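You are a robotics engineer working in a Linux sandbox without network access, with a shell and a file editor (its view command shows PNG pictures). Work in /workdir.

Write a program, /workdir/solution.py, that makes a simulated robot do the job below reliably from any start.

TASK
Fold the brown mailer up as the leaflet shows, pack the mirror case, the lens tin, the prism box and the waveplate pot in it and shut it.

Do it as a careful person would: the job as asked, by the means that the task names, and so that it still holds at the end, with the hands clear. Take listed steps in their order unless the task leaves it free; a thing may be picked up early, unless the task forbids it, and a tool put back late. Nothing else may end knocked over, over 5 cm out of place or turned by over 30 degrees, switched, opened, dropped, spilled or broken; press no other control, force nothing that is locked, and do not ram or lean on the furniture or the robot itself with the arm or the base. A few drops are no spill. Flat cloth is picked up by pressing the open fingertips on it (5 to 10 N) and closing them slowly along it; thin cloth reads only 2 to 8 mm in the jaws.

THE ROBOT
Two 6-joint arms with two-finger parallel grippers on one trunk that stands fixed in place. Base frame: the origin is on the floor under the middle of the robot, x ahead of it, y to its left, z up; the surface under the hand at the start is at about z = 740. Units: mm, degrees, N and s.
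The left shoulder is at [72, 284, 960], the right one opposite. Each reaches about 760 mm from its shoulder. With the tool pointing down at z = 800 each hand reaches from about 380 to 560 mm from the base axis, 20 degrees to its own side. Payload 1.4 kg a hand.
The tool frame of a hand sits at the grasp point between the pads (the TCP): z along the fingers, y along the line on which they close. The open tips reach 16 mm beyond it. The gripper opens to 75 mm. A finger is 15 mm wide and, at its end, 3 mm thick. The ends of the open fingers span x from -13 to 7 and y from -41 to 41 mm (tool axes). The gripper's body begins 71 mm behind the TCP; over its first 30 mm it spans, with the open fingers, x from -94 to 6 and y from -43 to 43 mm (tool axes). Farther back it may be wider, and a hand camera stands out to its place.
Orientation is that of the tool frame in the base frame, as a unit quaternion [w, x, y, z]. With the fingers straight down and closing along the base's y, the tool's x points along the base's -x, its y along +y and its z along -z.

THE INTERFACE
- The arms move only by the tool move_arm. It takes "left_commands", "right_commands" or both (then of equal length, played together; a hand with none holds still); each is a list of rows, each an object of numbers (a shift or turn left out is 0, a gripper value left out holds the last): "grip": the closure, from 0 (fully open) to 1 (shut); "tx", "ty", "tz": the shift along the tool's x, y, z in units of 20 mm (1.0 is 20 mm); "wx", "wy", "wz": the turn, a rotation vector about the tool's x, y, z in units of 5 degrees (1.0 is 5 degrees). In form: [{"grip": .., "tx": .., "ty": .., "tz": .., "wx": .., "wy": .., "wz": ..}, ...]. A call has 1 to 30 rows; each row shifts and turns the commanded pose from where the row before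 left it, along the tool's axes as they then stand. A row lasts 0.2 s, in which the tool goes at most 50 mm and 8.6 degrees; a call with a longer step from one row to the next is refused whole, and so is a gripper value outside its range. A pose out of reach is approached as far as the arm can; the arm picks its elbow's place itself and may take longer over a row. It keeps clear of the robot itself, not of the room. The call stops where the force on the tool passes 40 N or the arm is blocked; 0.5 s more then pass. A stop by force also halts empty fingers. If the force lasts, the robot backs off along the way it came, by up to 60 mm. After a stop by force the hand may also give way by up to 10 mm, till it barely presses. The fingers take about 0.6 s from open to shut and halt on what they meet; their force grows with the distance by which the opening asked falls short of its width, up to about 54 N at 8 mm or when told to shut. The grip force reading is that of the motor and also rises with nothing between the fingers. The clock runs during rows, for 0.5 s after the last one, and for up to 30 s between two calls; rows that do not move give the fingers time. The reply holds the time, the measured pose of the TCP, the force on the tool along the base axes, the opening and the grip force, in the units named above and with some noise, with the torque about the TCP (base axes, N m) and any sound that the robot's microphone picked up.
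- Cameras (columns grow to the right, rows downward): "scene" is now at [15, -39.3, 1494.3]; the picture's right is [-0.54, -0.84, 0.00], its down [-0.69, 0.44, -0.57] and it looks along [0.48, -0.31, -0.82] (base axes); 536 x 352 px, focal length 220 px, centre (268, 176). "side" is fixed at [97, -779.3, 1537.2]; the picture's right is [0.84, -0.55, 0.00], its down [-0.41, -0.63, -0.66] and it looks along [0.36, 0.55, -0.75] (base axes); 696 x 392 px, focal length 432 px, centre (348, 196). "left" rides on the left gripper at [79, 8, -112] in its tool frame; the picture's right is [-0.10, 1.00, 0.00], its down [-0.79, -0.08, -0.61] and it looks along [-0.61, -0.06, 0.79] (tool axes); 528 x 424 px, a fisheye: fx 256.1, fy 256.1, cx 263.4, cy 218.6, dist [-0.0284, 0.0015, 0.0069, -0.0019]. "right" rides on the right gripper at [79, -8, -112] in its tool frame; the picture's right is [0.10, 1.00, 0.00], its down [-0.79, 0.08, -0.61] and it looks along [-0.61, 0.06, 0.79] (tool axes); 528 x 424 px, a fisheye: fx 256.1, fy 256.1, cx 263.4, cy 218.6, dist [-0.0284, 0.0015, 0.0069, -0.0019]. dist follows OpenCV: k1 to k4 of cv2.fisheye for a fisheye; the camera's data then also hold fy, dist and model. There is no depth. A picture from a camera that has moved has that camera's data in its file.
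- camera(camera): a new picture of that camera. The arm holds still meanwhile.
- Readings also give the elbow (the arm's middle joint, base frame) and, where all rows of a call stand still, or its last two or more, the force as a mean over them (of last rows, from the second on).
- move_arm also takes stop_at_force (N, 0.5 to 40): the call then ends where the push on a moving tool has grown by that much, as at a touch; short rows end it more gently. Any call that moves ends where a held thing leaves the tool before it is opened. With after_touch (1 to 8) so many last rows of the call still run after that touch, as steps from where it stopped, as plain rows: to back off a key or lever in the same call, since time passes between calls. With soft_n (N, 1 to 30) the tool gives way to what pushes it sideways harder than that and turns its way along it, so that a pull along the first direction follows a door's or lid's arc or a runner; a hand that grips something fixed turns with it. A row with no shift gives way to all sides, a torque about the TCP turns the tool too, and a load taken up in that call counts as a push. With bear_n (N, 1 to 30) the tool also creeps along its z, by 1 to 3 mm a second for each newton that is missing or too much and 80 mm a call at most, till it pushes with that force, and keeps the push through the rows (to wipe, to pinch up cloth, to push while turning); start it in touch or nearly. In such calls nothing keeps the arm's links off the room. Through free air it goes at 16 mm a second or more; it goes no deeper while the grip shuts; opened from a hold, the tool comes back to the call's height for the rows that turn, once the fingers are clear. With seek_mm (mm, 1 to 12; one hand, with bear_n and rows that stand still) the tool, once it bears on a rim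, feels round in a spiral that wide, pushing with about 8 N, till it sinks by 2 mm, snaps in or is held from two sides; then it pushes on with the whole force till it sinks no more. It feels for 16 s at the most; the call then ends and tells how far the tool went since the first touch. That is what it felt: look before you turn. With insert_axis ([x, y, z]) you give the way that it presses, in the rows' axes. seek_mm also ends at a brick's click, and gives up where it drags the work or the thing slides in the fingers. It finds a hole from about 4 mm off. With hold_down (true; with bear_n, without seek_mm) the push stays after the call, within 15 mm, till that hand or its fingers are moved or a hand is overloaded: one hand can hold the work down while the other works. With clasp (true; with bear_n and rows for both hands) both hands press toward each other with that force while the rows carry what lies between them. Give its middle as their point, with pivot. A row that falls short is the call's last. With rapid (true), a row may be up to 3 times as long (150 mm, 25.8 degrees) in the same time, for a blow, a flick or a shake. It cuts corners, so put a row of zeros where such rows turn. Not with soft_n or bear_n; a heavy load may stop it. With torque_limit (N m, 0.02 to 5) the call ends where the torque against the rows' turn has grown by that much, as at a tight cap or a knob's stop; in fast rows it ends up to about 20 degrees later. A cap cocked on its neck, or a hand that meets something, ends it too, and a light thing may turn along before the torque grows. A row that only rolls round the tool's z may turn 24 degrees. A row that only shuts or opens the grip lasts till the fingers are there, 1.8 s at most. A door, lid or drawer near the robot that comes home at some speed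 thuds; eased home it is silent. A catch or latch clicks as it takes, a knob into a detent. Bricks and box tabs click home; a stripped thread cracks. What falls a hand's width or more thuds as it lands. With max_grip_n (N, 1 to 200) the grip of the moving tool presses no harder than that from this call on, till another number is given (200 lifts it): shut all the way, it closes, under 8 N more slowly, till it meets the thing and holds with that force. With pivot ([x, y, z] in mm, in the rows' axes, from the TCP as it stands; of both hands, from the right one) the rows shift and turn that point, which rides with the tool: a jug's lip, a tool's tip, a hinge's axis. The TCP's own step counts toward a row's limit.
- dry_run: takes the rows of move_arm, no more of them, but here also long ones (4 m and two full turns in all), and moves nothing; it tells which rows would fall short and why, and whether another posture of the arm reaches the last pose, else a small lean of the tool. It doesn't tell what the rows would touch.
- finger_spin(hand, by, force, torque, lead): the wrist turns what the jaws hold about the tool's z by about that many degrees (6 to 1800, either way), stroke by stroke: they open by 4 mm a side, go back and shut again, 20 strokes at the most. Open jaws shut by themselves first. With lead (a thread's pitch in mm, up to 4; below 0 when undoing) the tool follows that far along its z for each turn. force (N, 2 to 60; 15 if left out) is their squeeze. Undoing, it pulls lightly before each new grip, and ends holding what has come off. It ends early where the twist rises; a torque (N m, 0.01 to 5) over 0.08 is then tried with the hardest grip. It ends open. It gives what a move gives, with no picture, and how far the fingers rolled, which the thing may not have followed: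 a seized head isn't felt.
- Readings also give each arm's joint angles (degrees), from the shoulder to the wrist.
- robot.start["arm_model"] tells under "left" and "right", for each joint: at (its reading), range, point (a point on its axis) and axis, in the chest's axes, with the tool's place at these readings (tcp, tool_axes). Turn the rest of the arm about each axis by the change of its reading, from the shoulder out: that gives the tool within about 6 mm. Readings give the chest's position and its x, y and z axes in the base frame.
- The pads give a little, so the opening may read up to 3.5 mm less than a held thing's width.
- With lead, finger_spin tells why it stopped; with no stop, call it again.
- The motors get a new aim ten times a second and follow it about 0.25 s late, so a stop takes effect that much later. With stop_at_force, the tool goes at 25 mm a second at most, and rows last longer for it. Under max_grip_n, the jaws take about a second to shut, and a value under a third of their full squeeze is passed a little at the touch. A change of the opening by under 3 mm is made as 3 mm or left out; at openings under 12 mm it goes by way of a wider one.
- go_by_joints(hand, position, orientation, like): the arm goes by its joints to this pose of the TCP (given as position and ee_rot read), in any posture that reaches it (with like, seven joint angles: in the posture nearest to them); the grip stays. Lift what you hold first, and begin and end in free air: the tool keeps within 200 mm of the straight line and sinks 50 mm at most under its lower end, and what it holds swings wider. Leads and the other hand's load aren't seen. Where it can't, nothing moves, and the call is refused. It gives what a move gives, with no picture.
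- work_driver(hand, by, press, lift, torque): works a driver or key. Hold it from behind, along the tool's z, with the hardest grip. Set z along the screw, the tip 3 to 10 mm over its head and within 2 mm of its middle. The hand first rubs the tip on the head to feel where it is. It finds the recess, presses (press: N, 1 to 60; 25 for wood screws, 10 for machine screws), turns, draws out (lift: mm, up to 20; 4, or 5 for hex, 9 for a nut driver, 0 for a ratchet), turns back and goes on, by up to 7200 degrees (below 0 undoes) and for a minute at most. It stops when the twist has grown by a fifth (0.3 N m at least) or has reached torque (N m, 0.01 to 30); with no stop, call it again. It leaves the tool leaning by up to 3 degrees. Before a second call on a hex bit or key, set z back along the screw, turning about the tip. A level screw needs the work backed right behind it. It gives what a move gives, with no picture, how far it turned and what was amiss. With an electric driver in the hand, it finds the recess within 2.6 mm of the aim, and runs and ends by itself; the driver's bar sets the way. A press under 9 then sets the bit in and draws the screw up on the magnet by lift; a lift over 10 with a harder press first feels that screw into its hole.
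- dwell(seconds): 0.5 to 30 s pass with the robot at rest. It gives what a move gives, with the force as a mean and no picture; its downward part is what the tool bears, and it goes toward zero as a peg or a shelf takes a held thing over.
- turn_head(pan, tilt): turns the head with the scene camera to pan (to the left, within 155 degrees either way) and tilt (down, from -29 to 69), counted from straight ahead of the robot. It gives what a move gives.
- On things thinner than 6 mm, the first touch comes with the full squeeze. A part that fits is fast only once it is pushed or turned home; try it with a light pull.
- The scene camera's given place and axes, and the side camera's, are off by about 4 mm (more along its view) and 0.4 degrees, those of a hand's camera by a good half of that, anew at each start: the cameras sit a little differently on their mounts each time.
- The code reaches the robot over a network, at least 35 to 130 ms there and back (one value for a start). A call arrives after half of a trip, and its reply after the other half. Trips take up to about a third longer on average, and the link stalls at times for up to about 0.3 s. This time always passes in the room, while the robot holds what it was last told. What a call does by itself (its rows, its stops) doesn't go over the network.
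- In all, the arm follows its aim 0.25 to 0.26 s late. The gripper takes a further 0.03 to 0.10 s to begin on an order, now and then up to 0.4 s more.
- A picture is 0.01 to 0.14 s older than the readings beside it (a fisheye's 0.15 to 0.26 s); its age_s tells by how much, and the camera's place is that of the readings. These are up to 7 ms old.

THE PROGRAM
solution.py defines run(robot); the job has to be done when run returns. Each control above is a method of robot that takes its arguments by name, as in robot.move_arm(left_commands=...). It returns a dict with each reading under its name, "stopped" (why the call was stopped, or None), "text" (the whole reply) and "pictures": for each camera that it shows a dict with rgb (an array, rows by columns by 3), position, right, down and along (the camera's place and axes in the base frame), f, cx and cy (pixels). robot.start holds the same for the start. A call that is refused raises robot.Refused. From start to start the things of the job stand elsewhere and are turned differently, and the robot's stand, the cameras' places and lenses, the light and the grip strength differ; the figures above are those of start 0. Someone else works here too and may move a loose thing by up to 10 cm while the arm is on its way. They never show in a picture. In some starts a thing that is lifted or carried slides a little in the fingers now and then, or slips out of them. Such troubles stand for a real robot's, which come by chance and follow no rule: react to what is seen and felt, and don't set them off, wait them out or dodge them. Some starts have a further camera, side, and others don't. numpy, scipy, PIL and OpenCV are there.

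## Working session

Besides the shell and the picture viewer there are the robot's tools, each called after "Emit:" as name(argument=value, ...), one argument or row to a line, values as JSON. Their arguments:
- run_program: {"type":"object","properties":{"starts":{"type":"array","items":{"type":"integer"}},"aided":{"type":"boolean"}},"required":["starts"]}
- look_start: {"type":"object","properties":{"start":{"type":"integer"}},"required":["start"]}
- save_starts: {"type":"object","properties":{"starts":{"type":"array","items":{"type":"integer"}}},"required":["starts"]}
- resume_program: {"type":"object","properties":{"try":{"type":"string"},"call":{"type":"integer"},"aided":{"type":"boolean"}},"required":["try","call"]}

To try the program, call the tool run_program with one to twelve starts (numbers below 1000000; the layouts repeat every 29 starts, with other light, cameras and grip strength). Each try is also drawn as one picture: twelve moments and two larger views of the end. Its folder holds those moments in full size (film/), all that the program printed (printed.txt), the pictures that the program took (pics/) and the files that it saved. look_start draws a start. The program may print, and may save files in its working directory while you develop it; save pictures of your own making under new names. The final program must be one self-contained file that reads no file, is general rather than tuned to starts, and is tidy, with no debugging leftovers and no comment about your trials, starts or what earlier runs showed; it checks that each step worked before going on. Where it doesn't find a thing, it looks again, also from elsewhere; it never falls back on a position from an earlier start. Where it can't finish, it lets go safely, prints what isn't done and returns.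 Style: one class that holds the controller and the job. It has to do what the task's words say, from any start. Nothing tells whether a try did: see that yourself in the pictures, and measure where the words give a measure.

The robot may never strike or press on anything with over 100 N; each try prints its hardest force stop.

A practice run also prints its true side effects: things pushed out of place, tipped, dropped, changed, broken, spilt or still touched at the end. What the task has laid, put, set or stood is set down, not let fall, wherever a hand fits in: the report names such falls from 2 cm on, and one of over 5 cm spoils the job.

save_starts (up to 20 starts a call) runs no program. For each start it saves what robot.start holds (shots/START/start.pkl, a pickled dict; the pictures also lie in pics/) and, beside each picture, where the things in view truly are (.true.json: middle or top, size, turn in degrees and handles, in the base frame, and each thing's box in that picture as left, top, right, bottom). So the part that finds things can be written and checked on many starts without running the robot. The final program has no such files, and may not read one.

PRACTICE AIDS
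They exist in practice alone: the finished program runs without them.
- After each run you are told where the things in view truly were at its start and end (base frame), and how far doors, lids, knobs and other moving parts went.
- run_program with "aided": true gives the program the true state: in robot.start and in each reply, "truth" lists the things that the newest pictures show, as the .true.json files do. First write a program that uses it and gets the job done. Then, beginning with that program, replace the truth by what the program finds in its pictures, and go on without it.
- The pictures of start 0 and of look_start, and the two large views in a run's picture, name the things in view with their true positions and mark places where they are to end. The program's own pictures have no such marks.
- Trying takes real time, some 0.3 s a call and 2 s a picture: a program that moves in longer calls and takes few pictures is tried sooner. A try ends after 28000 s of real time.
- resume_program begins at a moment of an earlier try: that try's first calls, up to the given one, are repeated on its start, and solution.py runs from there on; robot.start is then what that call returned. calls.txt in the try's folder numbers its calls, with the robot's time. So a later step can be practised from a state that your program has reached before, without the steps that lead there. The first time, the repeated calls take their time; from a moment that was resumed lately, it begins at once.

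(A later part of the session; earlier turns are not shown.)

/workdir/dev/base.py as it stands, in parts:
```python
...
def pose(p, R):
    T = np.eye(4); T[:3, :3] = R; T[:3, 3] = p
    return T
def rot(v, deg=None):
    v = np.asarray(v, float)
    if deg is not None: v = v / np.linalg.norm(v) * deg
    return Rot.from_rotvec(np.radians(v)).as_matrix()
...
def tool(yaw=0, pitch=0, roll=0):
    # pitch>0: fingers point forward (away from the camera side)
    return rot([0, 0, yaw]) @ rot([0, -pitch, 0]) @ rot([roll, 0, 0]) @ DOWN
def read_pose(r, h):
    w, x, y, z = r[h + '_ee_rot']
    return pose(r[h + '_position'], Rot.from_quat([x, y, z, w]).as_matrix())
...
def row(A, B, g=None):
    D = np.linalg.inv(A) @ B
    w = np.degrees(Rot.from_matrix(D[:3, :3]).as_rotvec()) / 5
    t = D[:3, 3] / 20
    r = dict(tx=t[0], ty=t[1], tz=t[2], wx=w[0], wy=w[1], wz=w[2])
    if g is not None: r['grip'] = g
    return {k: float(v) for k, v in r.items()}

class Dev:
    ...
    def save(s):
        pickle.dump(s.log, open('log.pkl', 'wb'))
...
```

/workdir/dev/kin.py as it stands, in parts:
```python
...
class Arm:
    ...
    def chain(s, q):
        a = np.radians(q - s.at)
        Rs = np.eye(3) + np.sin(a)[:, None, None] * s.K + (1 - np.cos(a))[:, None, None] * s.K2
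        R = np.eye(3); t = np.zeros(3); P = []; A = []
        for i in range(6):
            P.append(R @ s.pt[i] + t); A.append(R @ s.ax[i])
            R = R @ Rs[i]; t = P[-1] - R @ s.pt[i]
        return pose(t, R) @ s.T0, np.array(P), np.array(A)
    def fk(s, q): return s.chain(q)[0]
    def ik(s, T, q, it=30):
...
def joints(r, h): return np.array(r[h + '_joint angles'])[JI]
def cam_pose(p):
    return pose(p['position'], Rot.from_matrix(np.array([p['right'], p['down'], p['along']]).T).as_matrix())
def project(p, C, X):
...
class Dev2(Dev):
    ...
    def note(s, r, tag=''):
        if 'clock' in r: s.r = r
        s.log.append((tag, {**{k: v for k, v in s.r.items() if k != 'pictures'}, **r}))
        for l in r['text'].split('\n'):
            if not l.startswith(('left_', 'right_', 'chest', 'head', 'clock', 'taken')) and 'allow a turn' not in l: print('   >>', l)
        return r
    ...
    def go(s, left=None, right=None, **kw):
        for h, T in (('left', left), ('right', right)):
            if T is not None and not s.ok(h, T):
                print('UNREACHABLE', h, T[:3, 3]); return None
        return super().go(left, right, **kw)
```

View /workdir/tmp/a.png

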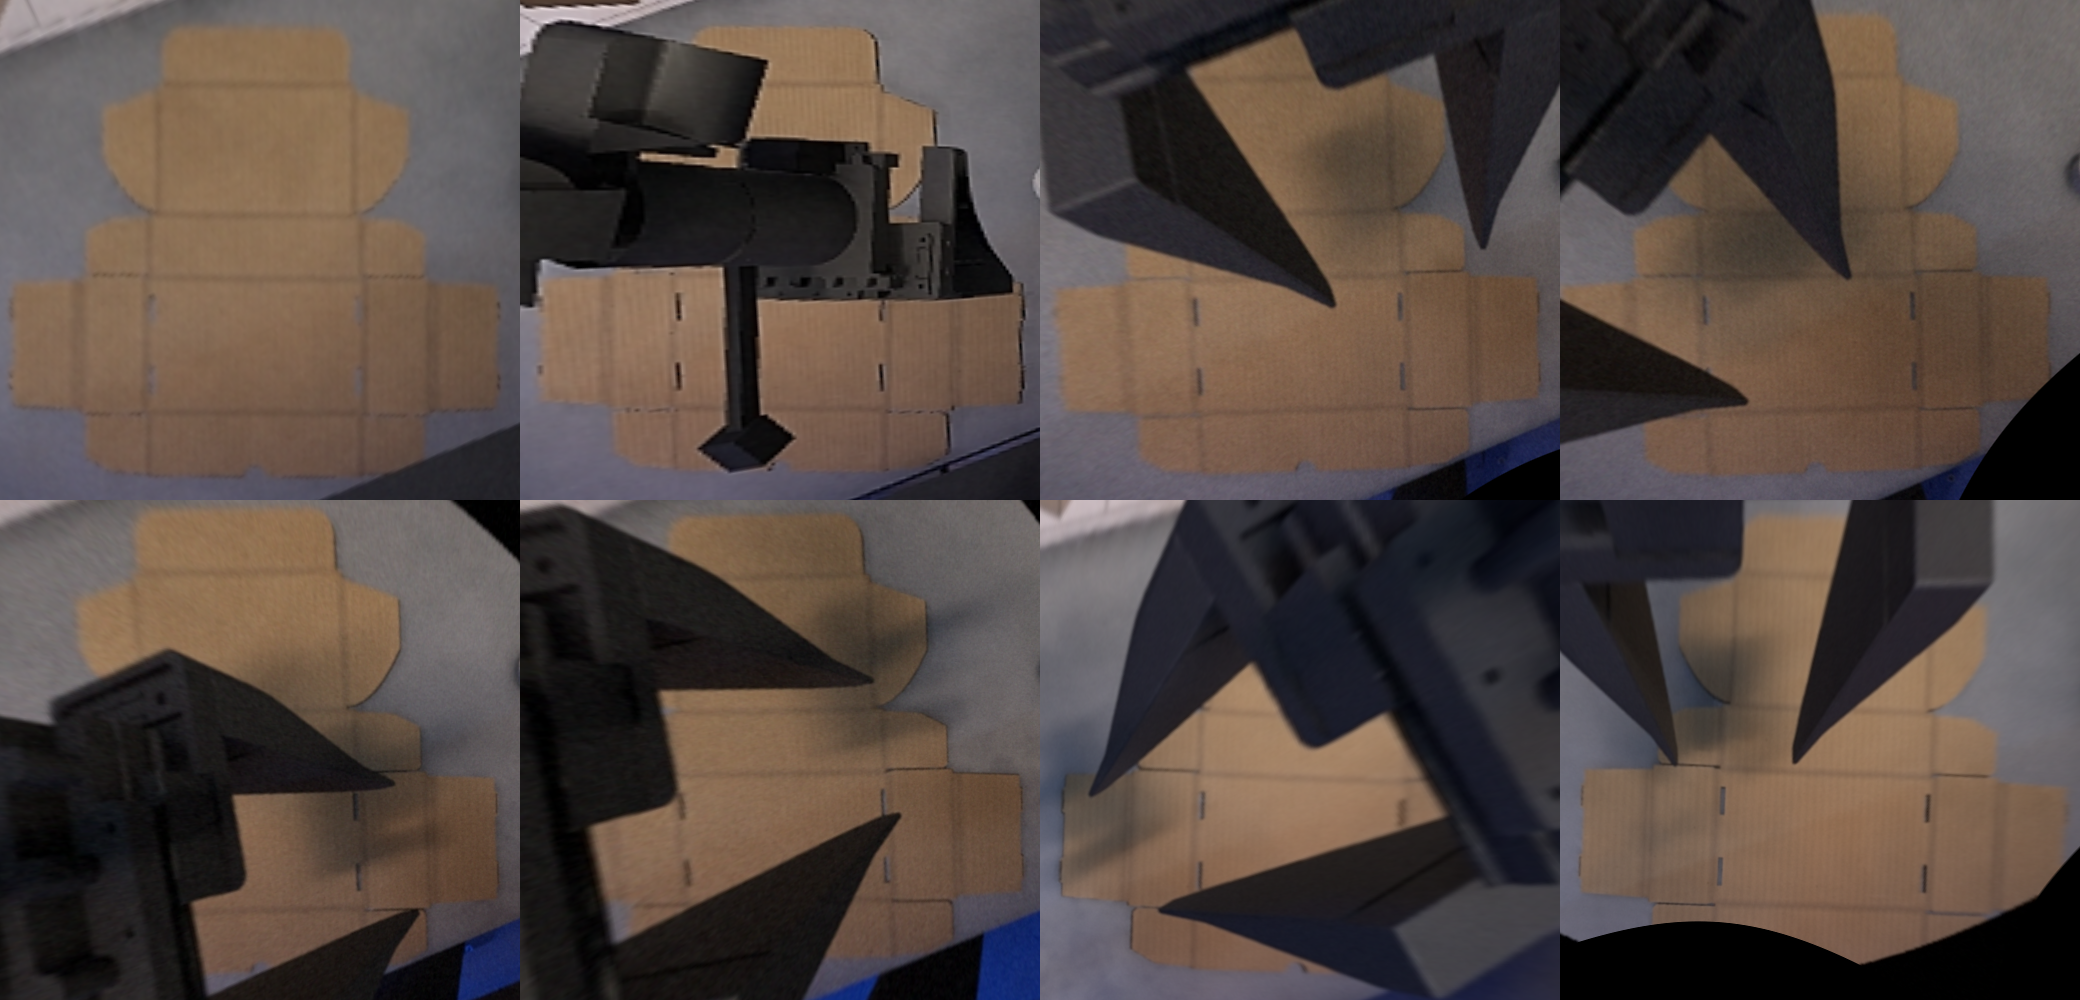

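View /workdir/tmp/b.png

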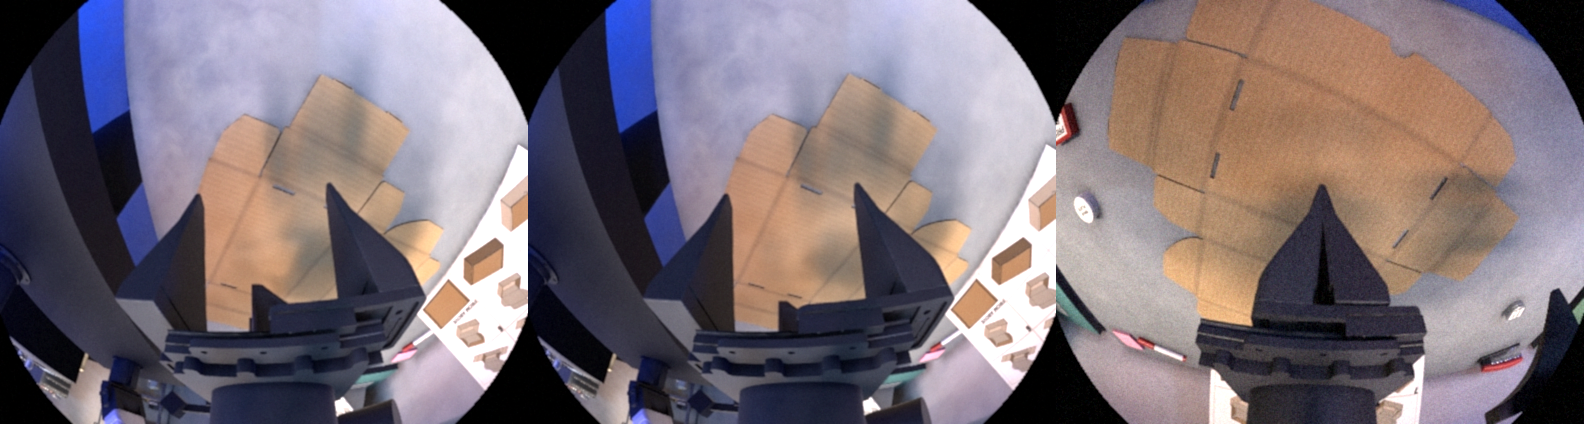

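```bash
cd /workdir; cat > dev/fit0.py <<'EOF'
from scipy.ndimage import map_coordinates, gaussian_filter, gaussian_filter1d
def outline_samples(polys, step=4, margin=3):
    P=[];N=[]
    for poly in polys:
        poly=np.array(poly,float)
        for a,b in zip(poly[:-1],poly[1:]):
            l=np.linalg.norm(b-a)
            if l<2*margin+1: continue
            t=(b-a)/l
            for s in np.linspace(margin,l-margin,max(1,int((l-2*margin)/step)+1)):
                P.append(a+s*t);N.append([t[1],-t[0]])
    P=np.array(P);N=np.array(N)
    P=np.r_[P,P*[-1,1]];N=np.r_[N,N*[-1,1]]
    return np.c_[P,np.zeros(len(P))],np.c_[N,np.zeros(len(N))]
def brownness(rgb):
    f=cv2.GaussianBlur(rgb.astype(np.float32),(0,0),0.7)+6
    return np.log(f[...,0]/f[...,2]), f.mean(-1)
def delta(x): return pose(x[:3],Rot.from_rotvec(x[3:]).as_matrix())
def fit_cam(p,C,P,N,ranges=(25,18,10,6,4,3,3)):
    B,V=brownness(p['rgb'])
    B=np.where(V<45,np.nan,B)
    C0=C.copy()
    for rg in ranges:
        uv=project(p,C,P); n=project(p,C,P+N*0.5)-uv; 
        t=project(p,C,P+np.cross([0,0,1],N)*0.5)-uv; t/=np.linalg.norm(t,axis=1)[:,None]
        m=np.c_[t[:,1],-t[:,0]]; m*=np.sign((m*n).sum(1))[:,None]
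        s=np.arange(-rg-4,rg+4.01,0.5)
        Q=uv[:,None]+m[:,None]*s[None,:,None]
        prof=map_coordinates(B,[Q[...,1],Q[...,0]],order=1,cval=np.nan)
        g=-gaussian_filter1d(prof,1.5,axis=1,order=1)*2
        g=np.nan_to_num(g)[:,8:-8]; k=g.argmax(1); i=np.arange(len(k)); ok=(g[i,k]>0.07)&(k>0)&(k<g.shape[1]-1)
        k=np.clip(k,1,g.shape[1]-2); a,b,c=g[i,k-1],g[i,k],g[i,k+1]
        d=s[8:-8][k]+0.25*(a-c)/(a-2*b+c-1e-9)
        E=(uv+m*d[:,None])[ok]; mm=m[ok]; PP=P[ok]
        for it in range(5):
            f=lambda x:((project(p,C@delta(x),PP)-E)*mm).sum(1)
            r=f(np.zeros(6)); J=np.stack([(f(e*h)-r)/h for e,h in zip(np.eye(6),[.1]*3+[1e-4]*3)],1)
            w=1/(1+(r/max(0.5,rg/6))**2)
            H=J.T@(J*w[:,None])+np.diag([1e-2]*3+[300]*3)
            C=C@delta(-np.linalg.solve(H,J.T@(w*r)))
    return C,r,ok,E
EOF
cat > tmp/t.py <<'EOF'
for f in 'base kin fit0'.split(): exec(open(f'dev/{f}.py').read())
from PIL import Image
L=pickle.load(open('runs/004_start4/log.pkl','rb'))
Ps=[(c,p,r) for t,r in L if t.startswith('pic') for c,p in r['pictures'].items()]
M=pose([354,-49,743],rot([0,0,-111]))
polys=[[(12,-129.5),(105,-129.5)],[(165,-114),(165,-68)],[(182,-63),(240,-63),(240,-50)],[(240,-20),(240,20)],[(240,50),(240,63),(182,63)],[(165,68),(165,114)],[(150,205),(150,238)],[(94,262),(94,302)],[(80,316),(0,316)]]
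P,N=outline_samples(polys)
xs,ys=np.meshgrid(np.arange(-260,260,.4),np.arange(340,-160,-.4))
X=np.stack([xs,ys,0*xs],-1)
acc=0;W=0
for c,p,r in Ps:
    C0=np.linalg.inv(M)@cam_pose(p)
    C,res,ok,E=fit_cam(p,C0,P,N)
    print(c,ok.sum(),np.median(abs(res)).round(2),C[:3,3]-C0[:3,3],np.degrees(Rot.from_matrix(C[:3,:3]@C0[:3,:3].T).as_rotvec()))
    if c in('left','right') and np.median(abs(res))<0.7 and ok.sum()>100:
        uv=project(p,C,X).astype(np.float32)
        im=cv2.remap(p['rgb'],uv[...,0],uv[...,1],cv2.INTER_CUBIC).astype(np.float32)
        dark=cv2.dilate(cv2.morphologyEx((p['rgb'].max(-1)<70).astype(np.uint8),cv2.MORPH_OPEN,np.ones((5,5))),np.ones((9,9)))
        w=(1-cv2.remap(dark,uv[...,0],uv[...,1],cv2.INTER_NEAREST,borderValue=1))*(200/np.linalg.norm(X-C[:3,3],axis=-1))**6
        acc=acc+im*w[...,None];W=W+w
out=np.clip(acc/(W[...,None]+1e-9)*1.4,0,255).astype(np.uint8)
for x in range(-250,251,50): cv2.line(out,(int((x+260)/.4),0),(int((x+260)/.4),12),(255,255,0))
Image.fromarray(out).save('tmp/a.png')
EOF
python3 tmp/t.py
```

```text
scene 236 0.21 [ -7.5   2.8 -12.6] [ 0.5 -0.9  0. ]
side 175 0.19 [-3.2  6.   9.6] [ 0.2 -0.3  0.4]
right 174 0.36 [-5.1  1.2  7. ] [-0.5 -1.  -1.6]
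right 166 0.33 [-1.1  8.8  2.1] [-1.6 -1.8 -1.7]
right 129 0.25 [-1.4  9.3  1.3] [-2.5 -1.  -1.4]
right 133 0.25 [-2.   7.  -1.7] [-2.9 -0.4 -1.3]
right 98 0.32 [6.  9.  1.2] [-2.  -0.6 -1.2]
right 159 0.29 [-0.   7.6  1.1] [-0.7 -1.5 -1.5]
right 156 0.31 [-1.5  6.3  1.2] [-2.9 -0.8 -0.5]
right 130 0.34 [ 2.4 11.3  2. ] [-1.8 -1.  -1.3]
right 139 0.27 [-0.8  8.1  4.9] [-2.6 -0.8 -0.9]
right 164 0.37 [-6.6 -1.3  7. ] [-0.1 -1.1 -1.6]
left 206 0.35 [ 7.1 -2.6  0.5] [0.3 0.6 2.4]
left 139 0.19 [-0.3 -4.6  0.8] [-0.3 -0.3  2.5]
left 74 0.47 [20.7  9.3 19.3] [-4.2  5.6  2.3]
left 119 0.37 [ 4.  -1.   2.1] [-0.8  0.6  2.5]
left 157 0.14 [-3.6 -0.  -4.2] [-0.1 -0.4  2.3]
left 184 0.16 [-1.6 -5.5 -1.8] [-0.5 -0.7  1.4]
left 133 0.23 [ 5.1 -3.4 -5.3] [0.8 0.6 2.4]
left 163 0.39 [ 6.1 -4.8  4.6] [-0.9  0.8  2. ]
left 208 0.36 [ 6.4 -1.8  0.9] [0.  0.4 2.4]
left 111 0.27 [ 0.8 -6.3  3.1] [-0.7  0.1  2.5]
left 112 0.24 [ 0.9 -5.5  2.9] [-0.7  0.1  2.5]
right 184 0.46 [1.4 6.7 1. ] [-0.9 -1.8 -1.3]
left 112 0.27 [ 0.9 -5.9  2.5] [-0.6  0.1  2.4]
side 199 0.19 [-9.3 10.9 16.9] [-0.  -0.7  0.5]
left 112 0.28 [ 0.9 -5.7  2.9] [-0.7  0.1  2.5]
```

View /workdir/tmp/a.png

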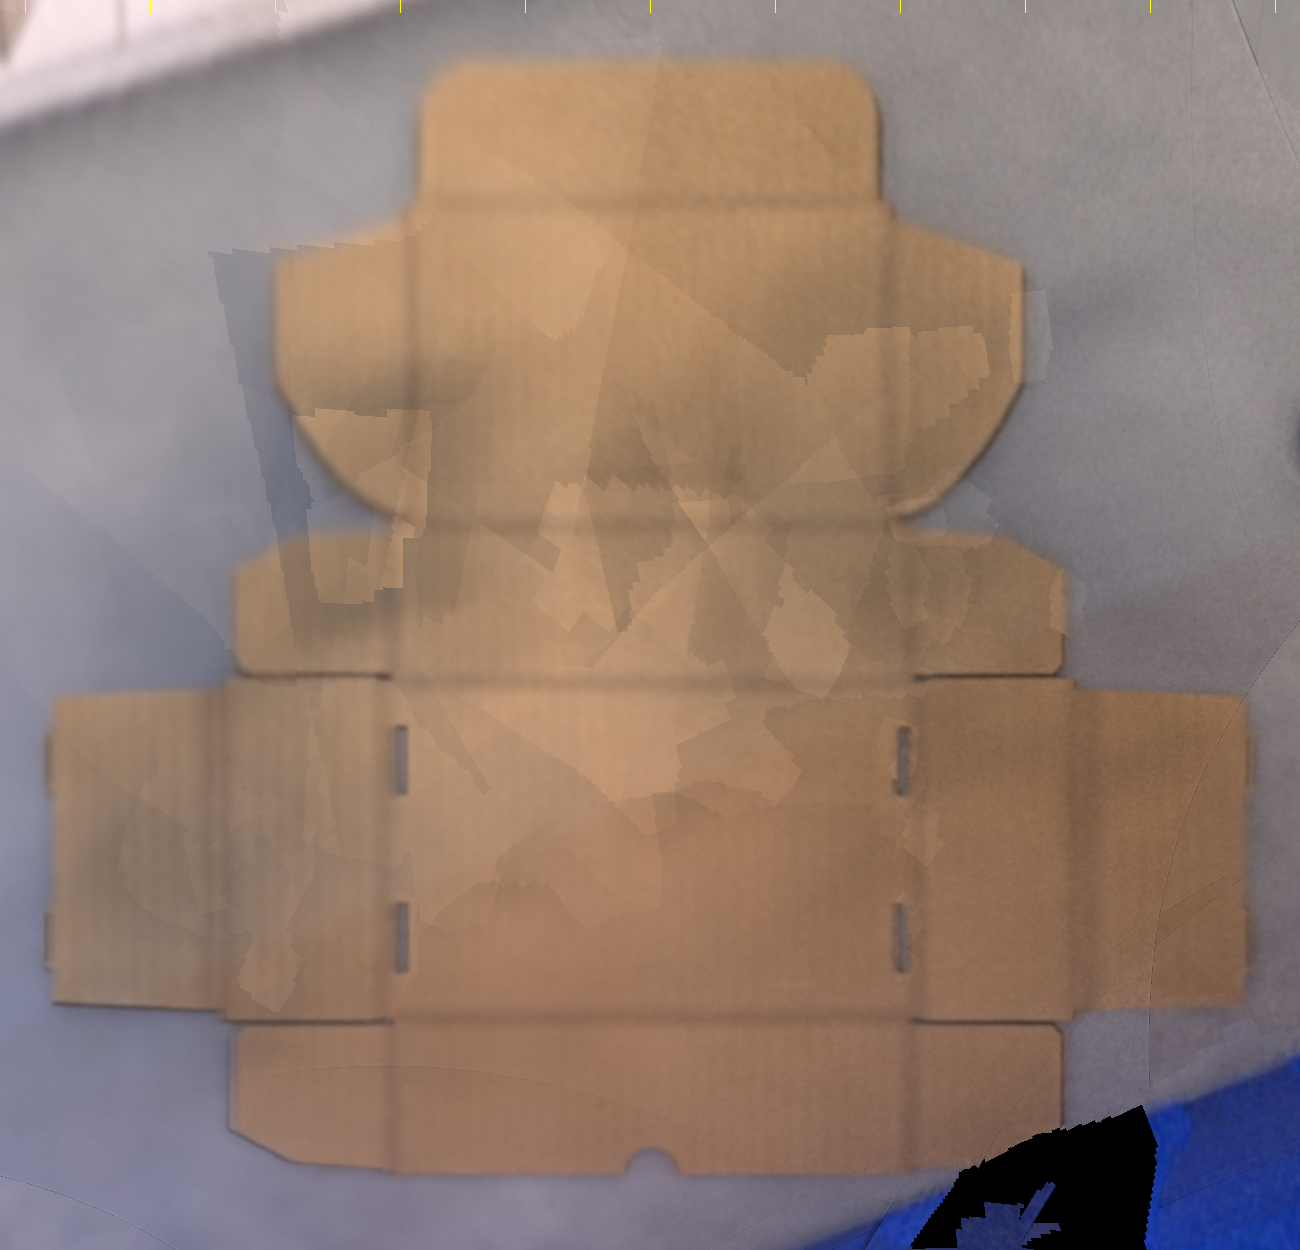

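```bash
cd /workdir; cat > dev/fit0.py <<'EOF'
from scipy.ndimage import map_coordinates, gaussian_filter, gaussian_filter1d
OUTLINE=[[(11,-129.3),(104,-129.3)],[(106,-128.3),(142,-125),(166.5,-111.5),(166,-73)],[(180,-64),(239,-61.5),(239,-48)],[(239,-22),(239,22)],[(239,48),(239,61.5),(180,64)],[(166,73),(166.5,111.5),(142,125),(115,127.5)],
  [(115,141),(133,160),(150,187),(150,233),(98,251)],[(92,262),(91,300)],[(77,316),(0,316)]]
def outline_samples(polys, step=4, margin=3):
    P=[];N=[];I=[];k=0
    for poly in polys:
        poly=np.array(poly,float)
        for a,b in zip(poly[:-1],poly[1:]):
            l=np.linalg.norm(b-a)
            t=(b-a)/l
            for s in np.linspace(margin,l-margin,max(1,int((l-2*margin)/step)+1)):
                P.append(a+s*t);N.append([t[1],-t[0]]);I.append((k,s/l))
            k+=1
    P=np.array(P);N=np.array(N)
    P=np.r_[P,P*[-1,1]];N=np.r_[N,N*[-1,1]]
    return np.c_[P,np.zeros(len(P))],np.c_[N,np.zeros(len(N))],np.array(I+I)
def delta(x): return pose(x[:3],Rot.from_rotvec(x[3:]).as_matrix())
def find_edges(p,C,P,N,rg):
    f=cv2.GaussianBlur(p['rgb'].astype(np.float32),(0,0),0.6)
    uv=project(p,C,P); n=project(p,C,P+N*0.5)-uv
    t=project(p,C,P+np.cross([0,0,1],N)*0.5)-uv; t/=np.linalg.norm(t,axis=1)[:,None]+1e-9
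    m=np.c_[t[:,1],-t[:,0]]; m*=np.sign((m*n).sum(1))[:,None]
    s=np.arange(-rg-6,rg+6.01,0.5)
    Q=(uv[:,None]+m[:,None]*s[None,:,None])
    prof=0
    for o in (-1,0,1):
        q=(Q+o*t[:,None]).astype(np.float32)
        prof=prof+cv2.remap(f,q[...,0],q[...,1],cv2.INTER_LINEAR)/3
    sm=gaussian_filter1d(prof,1.5,axis=1)+5
    inn=sm[:,4:-20]; out=sm[:,20:-4]
    step=np.log(inn[...,0]/inn[...,2])-np.log(out[...,0]/out[...,2])
    good=(step>0.2)&(out.mean(-1)>0.55*inn.mean(-1))&(inn[...,0]>45)
    g=-gaussian_filter1d(prof,1.5,axis=1,order=1)[:,12:-12]
    k=out[...,0]/out[...,2]
    kk=np.median(k[good]) if good.any() else 1
    g=(g[...,0]-0.7*kk*g[...,2])/inn[...,0]
    k=np.where(good,g,0).argmax(1); i=np.arange(len(k)); ok=good[i,k]&(g[i,k]>0.02)&(k>0)&(k<g.shape[1]-1)
    k=np.clip(k,1,g.shape[1]-2); a,b,c=g[i,k-1],g[i,k],g[i,k+1]
    ok&=(b>=a)&(b>=c)
    d=s[12:-12][k]+0.25*(a-c)/(a-2*b+c-1e-9)
    return ok,(uv+m*d[:,None])[ok],m[ok]
def fit_cam(p,C,P,N,ranges=(25,18,10,6,4,3,3)):
    for rg in ranges:
        ok,E,mm=find_edges(p,C,P,N,rg); PP=P[ok]
        for it in range(5):
            f=lambda x:((project(p,C@delta(x),PP)-E)*mm).sum(1)
            r=f(np.zeros(6)); J=np.stack([(f(e*h)-r)/h for e,h in zip(np.eye(6),[.1]*3+[1e-4]*3)],1)
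            w=1/(1+(r/max(0.5,rg/6))**2)
            H=J.T@(J*w[:,None])+np.diag([1e-2]*3+[300]*3)
            C=C@delta(-np.linalg.solve(H,J.T@(w*r)))
    return C,r,ok,E,mm
EOF
cat > tmp/t.py <<'EOF'
for f in 'base kin fit0'.split(): exec(open(f'dev/{f}.py').read())
from PIL import Image
from scipy.optimize import least_squares
L=pickle.load(open('runs/004_start4/log.pkl','rb'))
Ps=[(c,p,r) for t,r in L if t.startswith('pic') for c,p in r['pictures'].items()][:-4]
M=pose([354,-49,743],rot([0,0,-111]))
P,N,I=outline_samples(OUTLINE)
obs=[]
for c,p,r in Ps:
    C0=np.linalg.inv(M)@cam_pose(p)
    C,res,ok,E,mm=fit_cam(p,C0,P,N)
    print(c,ok.sum(),np.median(abs(res)).round(2),C[:3,3]-C0[:3,3],np.degrees(Rot.from_matrix(C[:3,:3]@C0[:3,:3].T).as_rotvec()))
    if ok.sum()>90: obs.append((p,C,ok,E,mm))
K=int(I[:,0].max())+1; k=I[:,0].astype(int)
def F(x):
    e=x[:2*K].reshape(K,2); PP=P+N*(e[k,0]*(1-I[:,1])+e[k,1]*I[:,1])[:,None]
    return np.concatenate([((project(p,C@delta(x[2*K+6*i:2*K+6*i+6]),PP[ok])-E)*mm).sum(1) for i,(p,C,ok,E,mm) in enumerate(obs)]+[x[:2*K]*0.3])
s=least_squares(F,np.zeros(2*K+6*len(obs)),loss='soft_l1',f_scale=0.3,x_scale='jac',max_nfev=25)
print(np.median(abs(s.fun)))
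segs=[(a,b) for poly in OUTLINE for a,b in zip(poly[:-1],poly[1:])]
for sg,e in zip(segs,s.x[:2*K].reshape(K,2)): print(sg,e)
xs,ys=np.meshgrid(np.arange(-260,260,.4),np.arange(340,-160,-.4))
X=np.stack([xs,ys,0*xs],-1)
acc=0;W=0
for i,(p,C,ok,E,mm) in enumerate(obs):
    C=C@delta(s.x[2*K+6*i:2*K+6*i+6])
    if 'dist' in p:
        uv=project(p,C,X).astype(np.float32)
        im=cv2.remap(p['rgb'],uv[...,0],uv[...,1],cv2.INTER_CUBIC).astype(np.float32)
        dark=cv2.dilate(cv2.morphologyEx((p['rgb'].max(-1)<70).astype(np.uint8),cv2.MORPH_OPEN,np.ones((5,5))),np.ones((9,9)))
        w=cv2.GaussianBlur((1-cv2.remap(dark,uv[...,0],uv[...,1],cv2.INTER_NEAREST,borderValue=1)).astype(np.float32),(0,0),8)**4*(200/np.linalg.norm(X-C[:3,3],axis=-1))**4
        acc=acc+im*w[...,None];W=W+w
out=acc/(W[...,None]+1e-9)
Image.fromarray(np.clip(out*1.4,0,255).astype(np.uint8)).save('tmp/a.png')
g=out[...,0]
def mins(prof,co):
    pr=gaussian_filter1d(prof,3)-gaussian_filter1d(prof,20)
    return [round(co[i],1) for i in range(1,len(pr)-1) if pr[i]<pr[i-1] and pr[i]<pr[i+1] and pr[i]<-2]
print('Y creases',mins(g[:,500:800].mean(1),ys[:,0]))
print('X creases y=0',mins(g[810:890].mean(0),xs[0])); print('ears',mins(g[1040:1120].mean(0),xs[0]),mins(g[570:660].mean(0),xs[0]));print('wings',mins(g[280:400].mean(0),xs[0]))
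EOF
python3 tmp/t.py
```

```text
scene 339 0.19 [ -4.2   3.5 -11.9] [ 0.5 -0.6  0.1]
side 213 0.12 [1.1 5.2 4.5] [ 0.2 -0.1  0.4]
right 229 0.27 [-3.7 10.3  4.5] [-2.2 -0.7 -1.5]
right 248 0.27 [-2.4 10.5  2.5] [-1.8 -1.8 -1.6]
right 207 0.17 [0.1 8.  0.4] [-2.3 -1.  -1.3]
right 188 0.2 [-0.1  7.3 -1.9] [-2.8 -0.2 -1. ]
right 183 0.22 [ 3.  10.8  1.2] [-2.4 -0.9 -1.2]
right 208 0.22 [ 1.4 11.7  1.5] [-1.7 -1.3 -1.6]
right 262 0.16 [0.7 6.2 0.2] [-2.8 -0.6 -0.5]
right 158 0.23 [ 0.4 11.   1.6] [-1.8 -1.2 -1.4]
right 217 0.2 [-0.6  8.3  4.3] [-2.7 -0.7 -1. ]
right 220 0.24 [-3.5  8.6  4.5] [-2.  -0.7 -1.6]
left 299 0.21 [ 4.4 -1.5  0.8] [0.1 0.3 2.4]
left 188 0.22 [-0.2 -6.1 -0.6] [0.1 0.2 2.4]
left 95 0.29 [12.8 -0.4  9.6] [-1.8  3.4  2. ]
left 181 0.16 [ 2.  -1.5  0.1] [-0.6  0.3  2.4]
left 220 0.15 [-2.2  1.3 -2.2] [-0.4 -0.1  2.2]
left 258 0.2 [ 1.1 -6.8 -0.6] [-0.6 -0.4  1.6]
left 217 0.21 [ 3.5 -1.5 -2.7] [0.2 0.2 2.6]
left 210 0.23 [ 2.  -4.6  1.1] [-0.8  0.   1.8]
left 300 0.2 [ 4.5 -1.3  0.8] [-0.1  0.2  2.4]
left 166 0.21 [-1.6 -6.8  0.6] [-0.4 -0.1  2.2]
left 165 0.18 [-1.4 -6.1  0.4] [-0.4 -0.1  2.1]
0.09483821508938634
((11, -129.3), (104, -129.3)) [-0.3 -0.2]
((106, -128.3), (142, -125)) [-1.2 -0.3]
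((142, -125), (166.5, -111.5)) [-0.1 -0. ]
((166.5, -111.5), (166, -73)) [0.5 1. ]
((180, -64), (239, -61.5)) [-0.6 -1. ]
((239, -61.5), (239, -48)) [-0.3 -0.1]
((239, -22), (239, 22)) [-0.2 -0.3]
((239, 48), (239, 61.5)) [-0.1 -0.5]
((239, 61.5), (180, 64)) [-0.7 -0.4]
((166, 73), (166.5, 111.5)) [1.  0.7]
((166.5, 111.5), (142, 125)) [ 0.3 -0.1]
((142, 125), (115, 127.5)) [-0.1 -0.7]
((115, 141), (133, 160)) [2.5 2.3]
((133, 160), (150, 187)) [2.1 0.8]
((150, 187), (150, 233)) [0.7 0.6]
((150, 233), (98, 251)) [0.6 1.1]
((92, 262), (91, 300)) [0.3 0.8]
((77, 316), (0, 316)) [-0.7 -0.2]
Y creases [np.float64(320.4), np.float64(258.4), np.float64(128.8), np.float64(66.4), np.float64(-66.4), np.float64(-131.2)]
X creases y=0 [np.float64(-241.2), np.float64(-178.0), np.float64(-170.8), np.float64(-108.0), np.float64(12.0), np.float64(108.4), np.float64(171.2), np.float64(177.6), np.float64(241.6)]
ears [np.float64(-168.8), np.float64(-105.2), np.float64(104.8), np.float64(168.4)] [np.float64(-170.4), np.float64(-139.2), np.float64(-104.4), np.float64(-10.8), np.float64(88.8), np.float64(104.0), np.float64(169.2)]
wings [np.float64(-154.0), np.float64(-96.0), np.float64(-13.6), np.float64(49.6), np.float64(56.0), np.float64(96.8), np.float64(152.4)]
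```

```bash
cd /workdir; python3 - <<'EOF'
s=open('dev/fit0.py').read()
a=s.index('OUTLINE='); b=s.index('def outline_samples')
s=s[:a]+'''OUTLINE=[[(11,-129.0),(104,-129.0)],[(106,-127.2),(142,-124.8),(167,-111.3),(167,-73)],[(180,-63.4),(238.8,-60.7),(238.8,-48)],[(238.8,-22),(238.8,22)],[(238.8,48),(238.8,60.7),(180,63.4)],[(167,73),(167,111.3),(142,124.8),(115,126.7)],
  [(117,139.3),(134.8,158.5),(150.7,186.7),(150.7,233.5),(98,252)],[(92.3,262),(91.8,300)],[(77,315.6),(0,315.6)]]
'''+s[b:]
open('dev/fit0.py','w').write(s)
EOF
cat > tmp/t.py <<'EOF'
for f in 'base kin fit0'.split(): exec(open(f'dev/{f}.py').read())
from scipy.optimize import least_squares
L=pickle.load(open('runs/004_start4/log.pkl','rb')); st=pickle.load(open('shots/4/start.pkl','rb'))
Ps=[(c,p,r) for t,r in L if t.startswith('pic') for c,p in r['pictures'].items()][2:-4]
M=pose([353.7,-49.2,743],rot([0,0,-111]))
P,N,I=outline_samples(OUTLINE)
np.set_printoptions(precision=2)
for h in ('right','left'):
  A=Arm(st,h); obs=[]
  for c,p,r in Ps:
    if c!=h: continue
    C0=np.linalg.inv(M)@cam_pose(p)
    C,res,ok,E,mm=fit_cam(p,C0,P,N)
    if ok.sum()<120: continue
    Tr=read_pose(r,h); mount=np.linalg.inv(Tr)@cam_pose(p)
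    T=M@C@np.linalg.inv(mount)
    q=A.ik(Tr,joints(r,h))[0]; qt=A.ik(T,q)[0]
    print(h,q.round(0),qt-q,'dp',T[:3,3]-Tr[:3,3],ok.sum(),np.median(abs(res)).round(2))
    obs.append((p,q,mount,P[ok],E,mm))
  def grav(q):
    T,Pt,Ax=A.chain(q)
    ms=[(1.2,(Pt[1]+Pt[2])/2,1),(1.0,(Pt[2]+Pt[3])/2,2),(0.45,Pt[4],3),(0.4,Pt[5],4),(0.7,T[:3,3]+T[:3,:3]@[-40,0,-90],5)]
    return np.array([sum(np.cross(c-Pt[j],[0,0,-9.81e-3*m])@Ax[j] for m,c,l in ms if l>=j) for j in range(6)])
  G=[grav(o[1]) for o in obs]; print(np.array(G))
  for mode in (0,1):
    def F(x):
        return np.concatenate([((project(p,np.linalg.inv(M@delta(np.r_[x[12:14],0,0,0,x[14]/57.3]))@A.fk(q+x[:6]+mode*x[15:21]*g)@mount@delta(np.r_[x[6:9],x[9:12]/57.3]),PP)-E)*mm).sum(1) for (p,q,mount,PP,E,mm),g in zip(obs,G)]+[x[:6]/5,x[6:9]/1,x[9:12]/0.1,x[12:15]/[.2,.2,.2],x[15:]/1])
    s=least_squares(F,np.zeros(21),loss='soft_l1',f_scale=0.5)
    print(np.median(abs(s.fun)),s.x)
EOF
python3 tmp/t.py
```

```text
right [19. 25. 95. 69. 87. 19.] [-1.43  2.2  -2.77  2.34 -1.01 -0.06] dp [ 4.67 -3.18  0.99] 229 0.12
right [40. 41. 69. 79. 88. 10.] [-1.64  2.09 -2.66  2.64 -0.68 -0.17] dp [ 5.03 -6.86 -0.64] 246 0.13
right [ 33.  17. 119.  51.  97. -46.] [-1.79  1.81 -1.81  1.72 -1.24 -0.67] dp [ 2.23 -4.11 -1.74] 208 0.09
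right [ 18.  26. 102.  51.  90. -62.] [-1.15  2.1  -2.78  2.7  -1.7  -0.08] dp [ 1.24 -1.71 -1.94] 188 0.1
right [30. 50. 69. 61. 90. 10.] [-1.56  2.35 -3.53  3.3  -1.02 -0.24] dp [ 3.8  -7.85 -1.49] 182 0.11
right [ 32.  33. 103.  51.  82.  52.] [-1.99  1.89 -2.34  2.77 -0.53 -0.56] dp [ 5.85 -8.03 -0.18] 210 0.13
right [ 22.  13. 129.  20.  83. -22.] [-1.52  2.12 -2.14  2.39 -1.74 -0.57] dp [ 1.15 -3.43 -3.32] 262 0.11
right [ 39.  37.  93.  58. 113.  21.] [-2.01  1.72 -2.05  1.84 -0.84 -0.71] dp [ 5.22 -8.33 -2.04] 157 0.13
right [ 19.  31. 103.  46.  65.  -1.] [-1.27  2.02 -2.89  3.22 -1.17 -0.19] dp [ 3.48 -3.48  1.77] 217 0.11
right [19. 26. 95. 69. 86. 19.] [-1.41  2.19 -2.73  2.38 -1.    0.  ] dp [ 4.38 -3.1   0.95] 218 0.12
[[ 0.    8.16  4.74 -0.14  0.04  0.  ]
 [ 0.   10.21  4.89 -0.15  0.03 -0.  ]
 [ 0.    6.58  4.23 -0.07 -0.1  -0.  ]
 [ 0.    8.35  4.79  0.18 -0.03  0.  ]
 [ 0.   11.27  5.05  0.16  0.01 -0.  ]
 [ 0.    8.65  4.23 -0.06  0.11  0.  ]
 [ 0.    6.49  4.68  0.69  0.07 -0.  ]
 [ 0.    9.39  4.44 -0.11 -0.25  0.01]
 [ 0.    8.76  4.55  0.15  0.28 -0.01]
 [ 0.    8.23  4.68 -0.17  0.05 -0.  ]]
0.5092967422998109 [-3.05  0.05  0.76  1.86 -1.67  0.91  1.72  1.08  1.03 -0.4  -0.42 -0.17 10.72 -0.11 -2.69  0.    0.    0.    0.    0.    0.  ]
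0.370616766684032 [-3.19 -1.78  1.02  2.35 -1.8   0.43  1.47 -1.07  4.97 -0.32 -0.51 -0.09 10.94 -0.11 -2.58 -0.    0.13 -0.06  1.01  0.72  0.06]
left [28. 30. 87. 72. 86. 27.] [-0.4  -0.65  1.08 -0.59 -0.34  1.78] dp [-1.28  0.73 -0.41] 297 0.09
left [ 41.  25. 109.  55.  96. -38.] [-0.69 -0.16  0.75 -0.55 -0.42  1.62] dp [-1.84  3.13 -2.19] 191 0.08
left [36. 59. 52. 69. 90. 16.] [-0.57 -0.89  2.24 -0.98 -0.2   1.58] dp [-1.61  4.59 -2.08] 183 0.1
left [39. 39. 92. 54. 82. 59.] [-0.4  -0.11  0.64 -0.21 -0.09  1.8 ] dp [ 0.14  1.96 -1.4 ] 220 0.08
left [ 31.  18. 123.  21.  86. -13.] [-0.33 -0.49  1.18 -0.33 -0.25  1.27] dp [-4.72  3.16 -1.96] 258 0.08
left [ 45.  47.  76.  68. 112.  27.] [-0.46 -0.15  1.03 -0.43 -0.39  1.97] dp [-1.94  2.77 -3.41] 216 0.09
left [27. 35. 97. 44. 66.  8.] [-0.33 -0.55  1.26 -0.47 -0.16  1.52] dp [-3.31  2.31 -0.45] 208 0.1
left [28. 31. 87. 72. 85. 27.] [-0.42 -0.56  1.05 -0.58 -0.43  1.81] dp [-1.3   0.56 -0.62] 300 0.09
left [ 37.  20. 102.  58.  90. -46.] [-0.64 -0.62  1.21 -0.44 -0.39  1.54] dp [-3.29  4.49 -1.6 ] 166 0.06
left [ 37.  20. 102.  58.  90. -46.] [-0.63 -0.45  1.03 -0.42 -0.38  1.53] dp [-2.7   4.07 -1.81] 165 0.07
[[ 0.    8.86  4.82 -0.12  0.06  0.  ]
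 [ 0.    7.7   4.3  -0.11 -0.08 -0.  ]
 [ 0.   12.19  5.2   0.17  0.01 -0.  ]
 [ 0.    9.62  4.46 -0.03  0.12  0.  ]
 [ 0.    7.28  4.79  0.72  0.04  0.  ]
 [ 0.   10.54  4.61 -0.18 -0.23  0.01]
 [ 0.    9.38  4.67  0.24  0.28 -0.01]
 [ 0.    8.95  4.77 -0.15  0.07 -0.  ]
 [ 0.    7.8   4.97  0.16 -0.02 -0.  ]
 [ 0.    7.81  4.97  0.16 -0.02 -0.  ]]
0.5047800080372342 [-0.63  0.8   0.5  -0.68 -0.42  1.49 -0.61  1.56 -5.99 -0.24 -0.    0.   -0.01 -0.   -0.03  0.    0.    0.    0.    0.    0.  ]
0.31401003016537943 [-0.67 -1.58  2.34 -0.05 -0.31  1.36 -0.83 -1.35 -0.26 -0.12 -0.09 -0.04 -0.09 -0.77 -0.13  0.    0.14 -0.36  1.    0.44 11.76]
```

```bash
cd /workdir; cat > dev/e3.py <<'EOF'
def run(robot):
    d = Dev2(robot)
    home = dict(left=pose([280, 450, 980], tool(20)), right=pose([280, -450, 980], tool(-20)))
    d.go(**home)
    h='right'; A=d.arm[h]
    d.go(right=pose([380,-200,850],tool(10,10)))
    q=A.ik(d.cmd[h],joints(d.r,h))[0]
    rng=np.random.default_rng(0); out=[]
    def mv(q1,n,still=0):
        nonlocal q
        Ts=[d.cmd[h]]+[A.fk(q+(q1-q)*(i+1)/n) for i in range(n)]
        d.note(robot.move_arm(right_commands=[row(a,b) for a,b in zip(Ts[:-1],Ts[1:])]+[{'tx':0.}]*still))
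        d.cmd[h]=Ts[-1]; dq=q1-q; q=q1
        qr=A.ik(read_pose(d.r,h),joints(d.r,h))[0]
        out.append((q.copy(),qr,d.r['right_contact_force'],n,still))
        print(np.round(dq,2),'err',np.array2string(qr-q,precision=2),d.r['right_contact_force'],d.r['clock'])
    q0=q.copy()
    for i in range(8): mv(q0+(-1)**i*np.ones(6)*3,2 if i<4 else 8, 0 if i%4<2 else 5)
    for sg in (1,-1):
        for i in range(10): mv(q+sg*np.ones(6)*0.2,1)
    for i in range(16): mv(q0+rng.uniform(-1,1,6)*[10,6,6,10,15,20],6)
    pickle.dump(out,open('fr.pkl','wb'))
EOF
cat dev/base.py dev/kin.py dev/e3.py > solution.py
```

```text
(no output)
```

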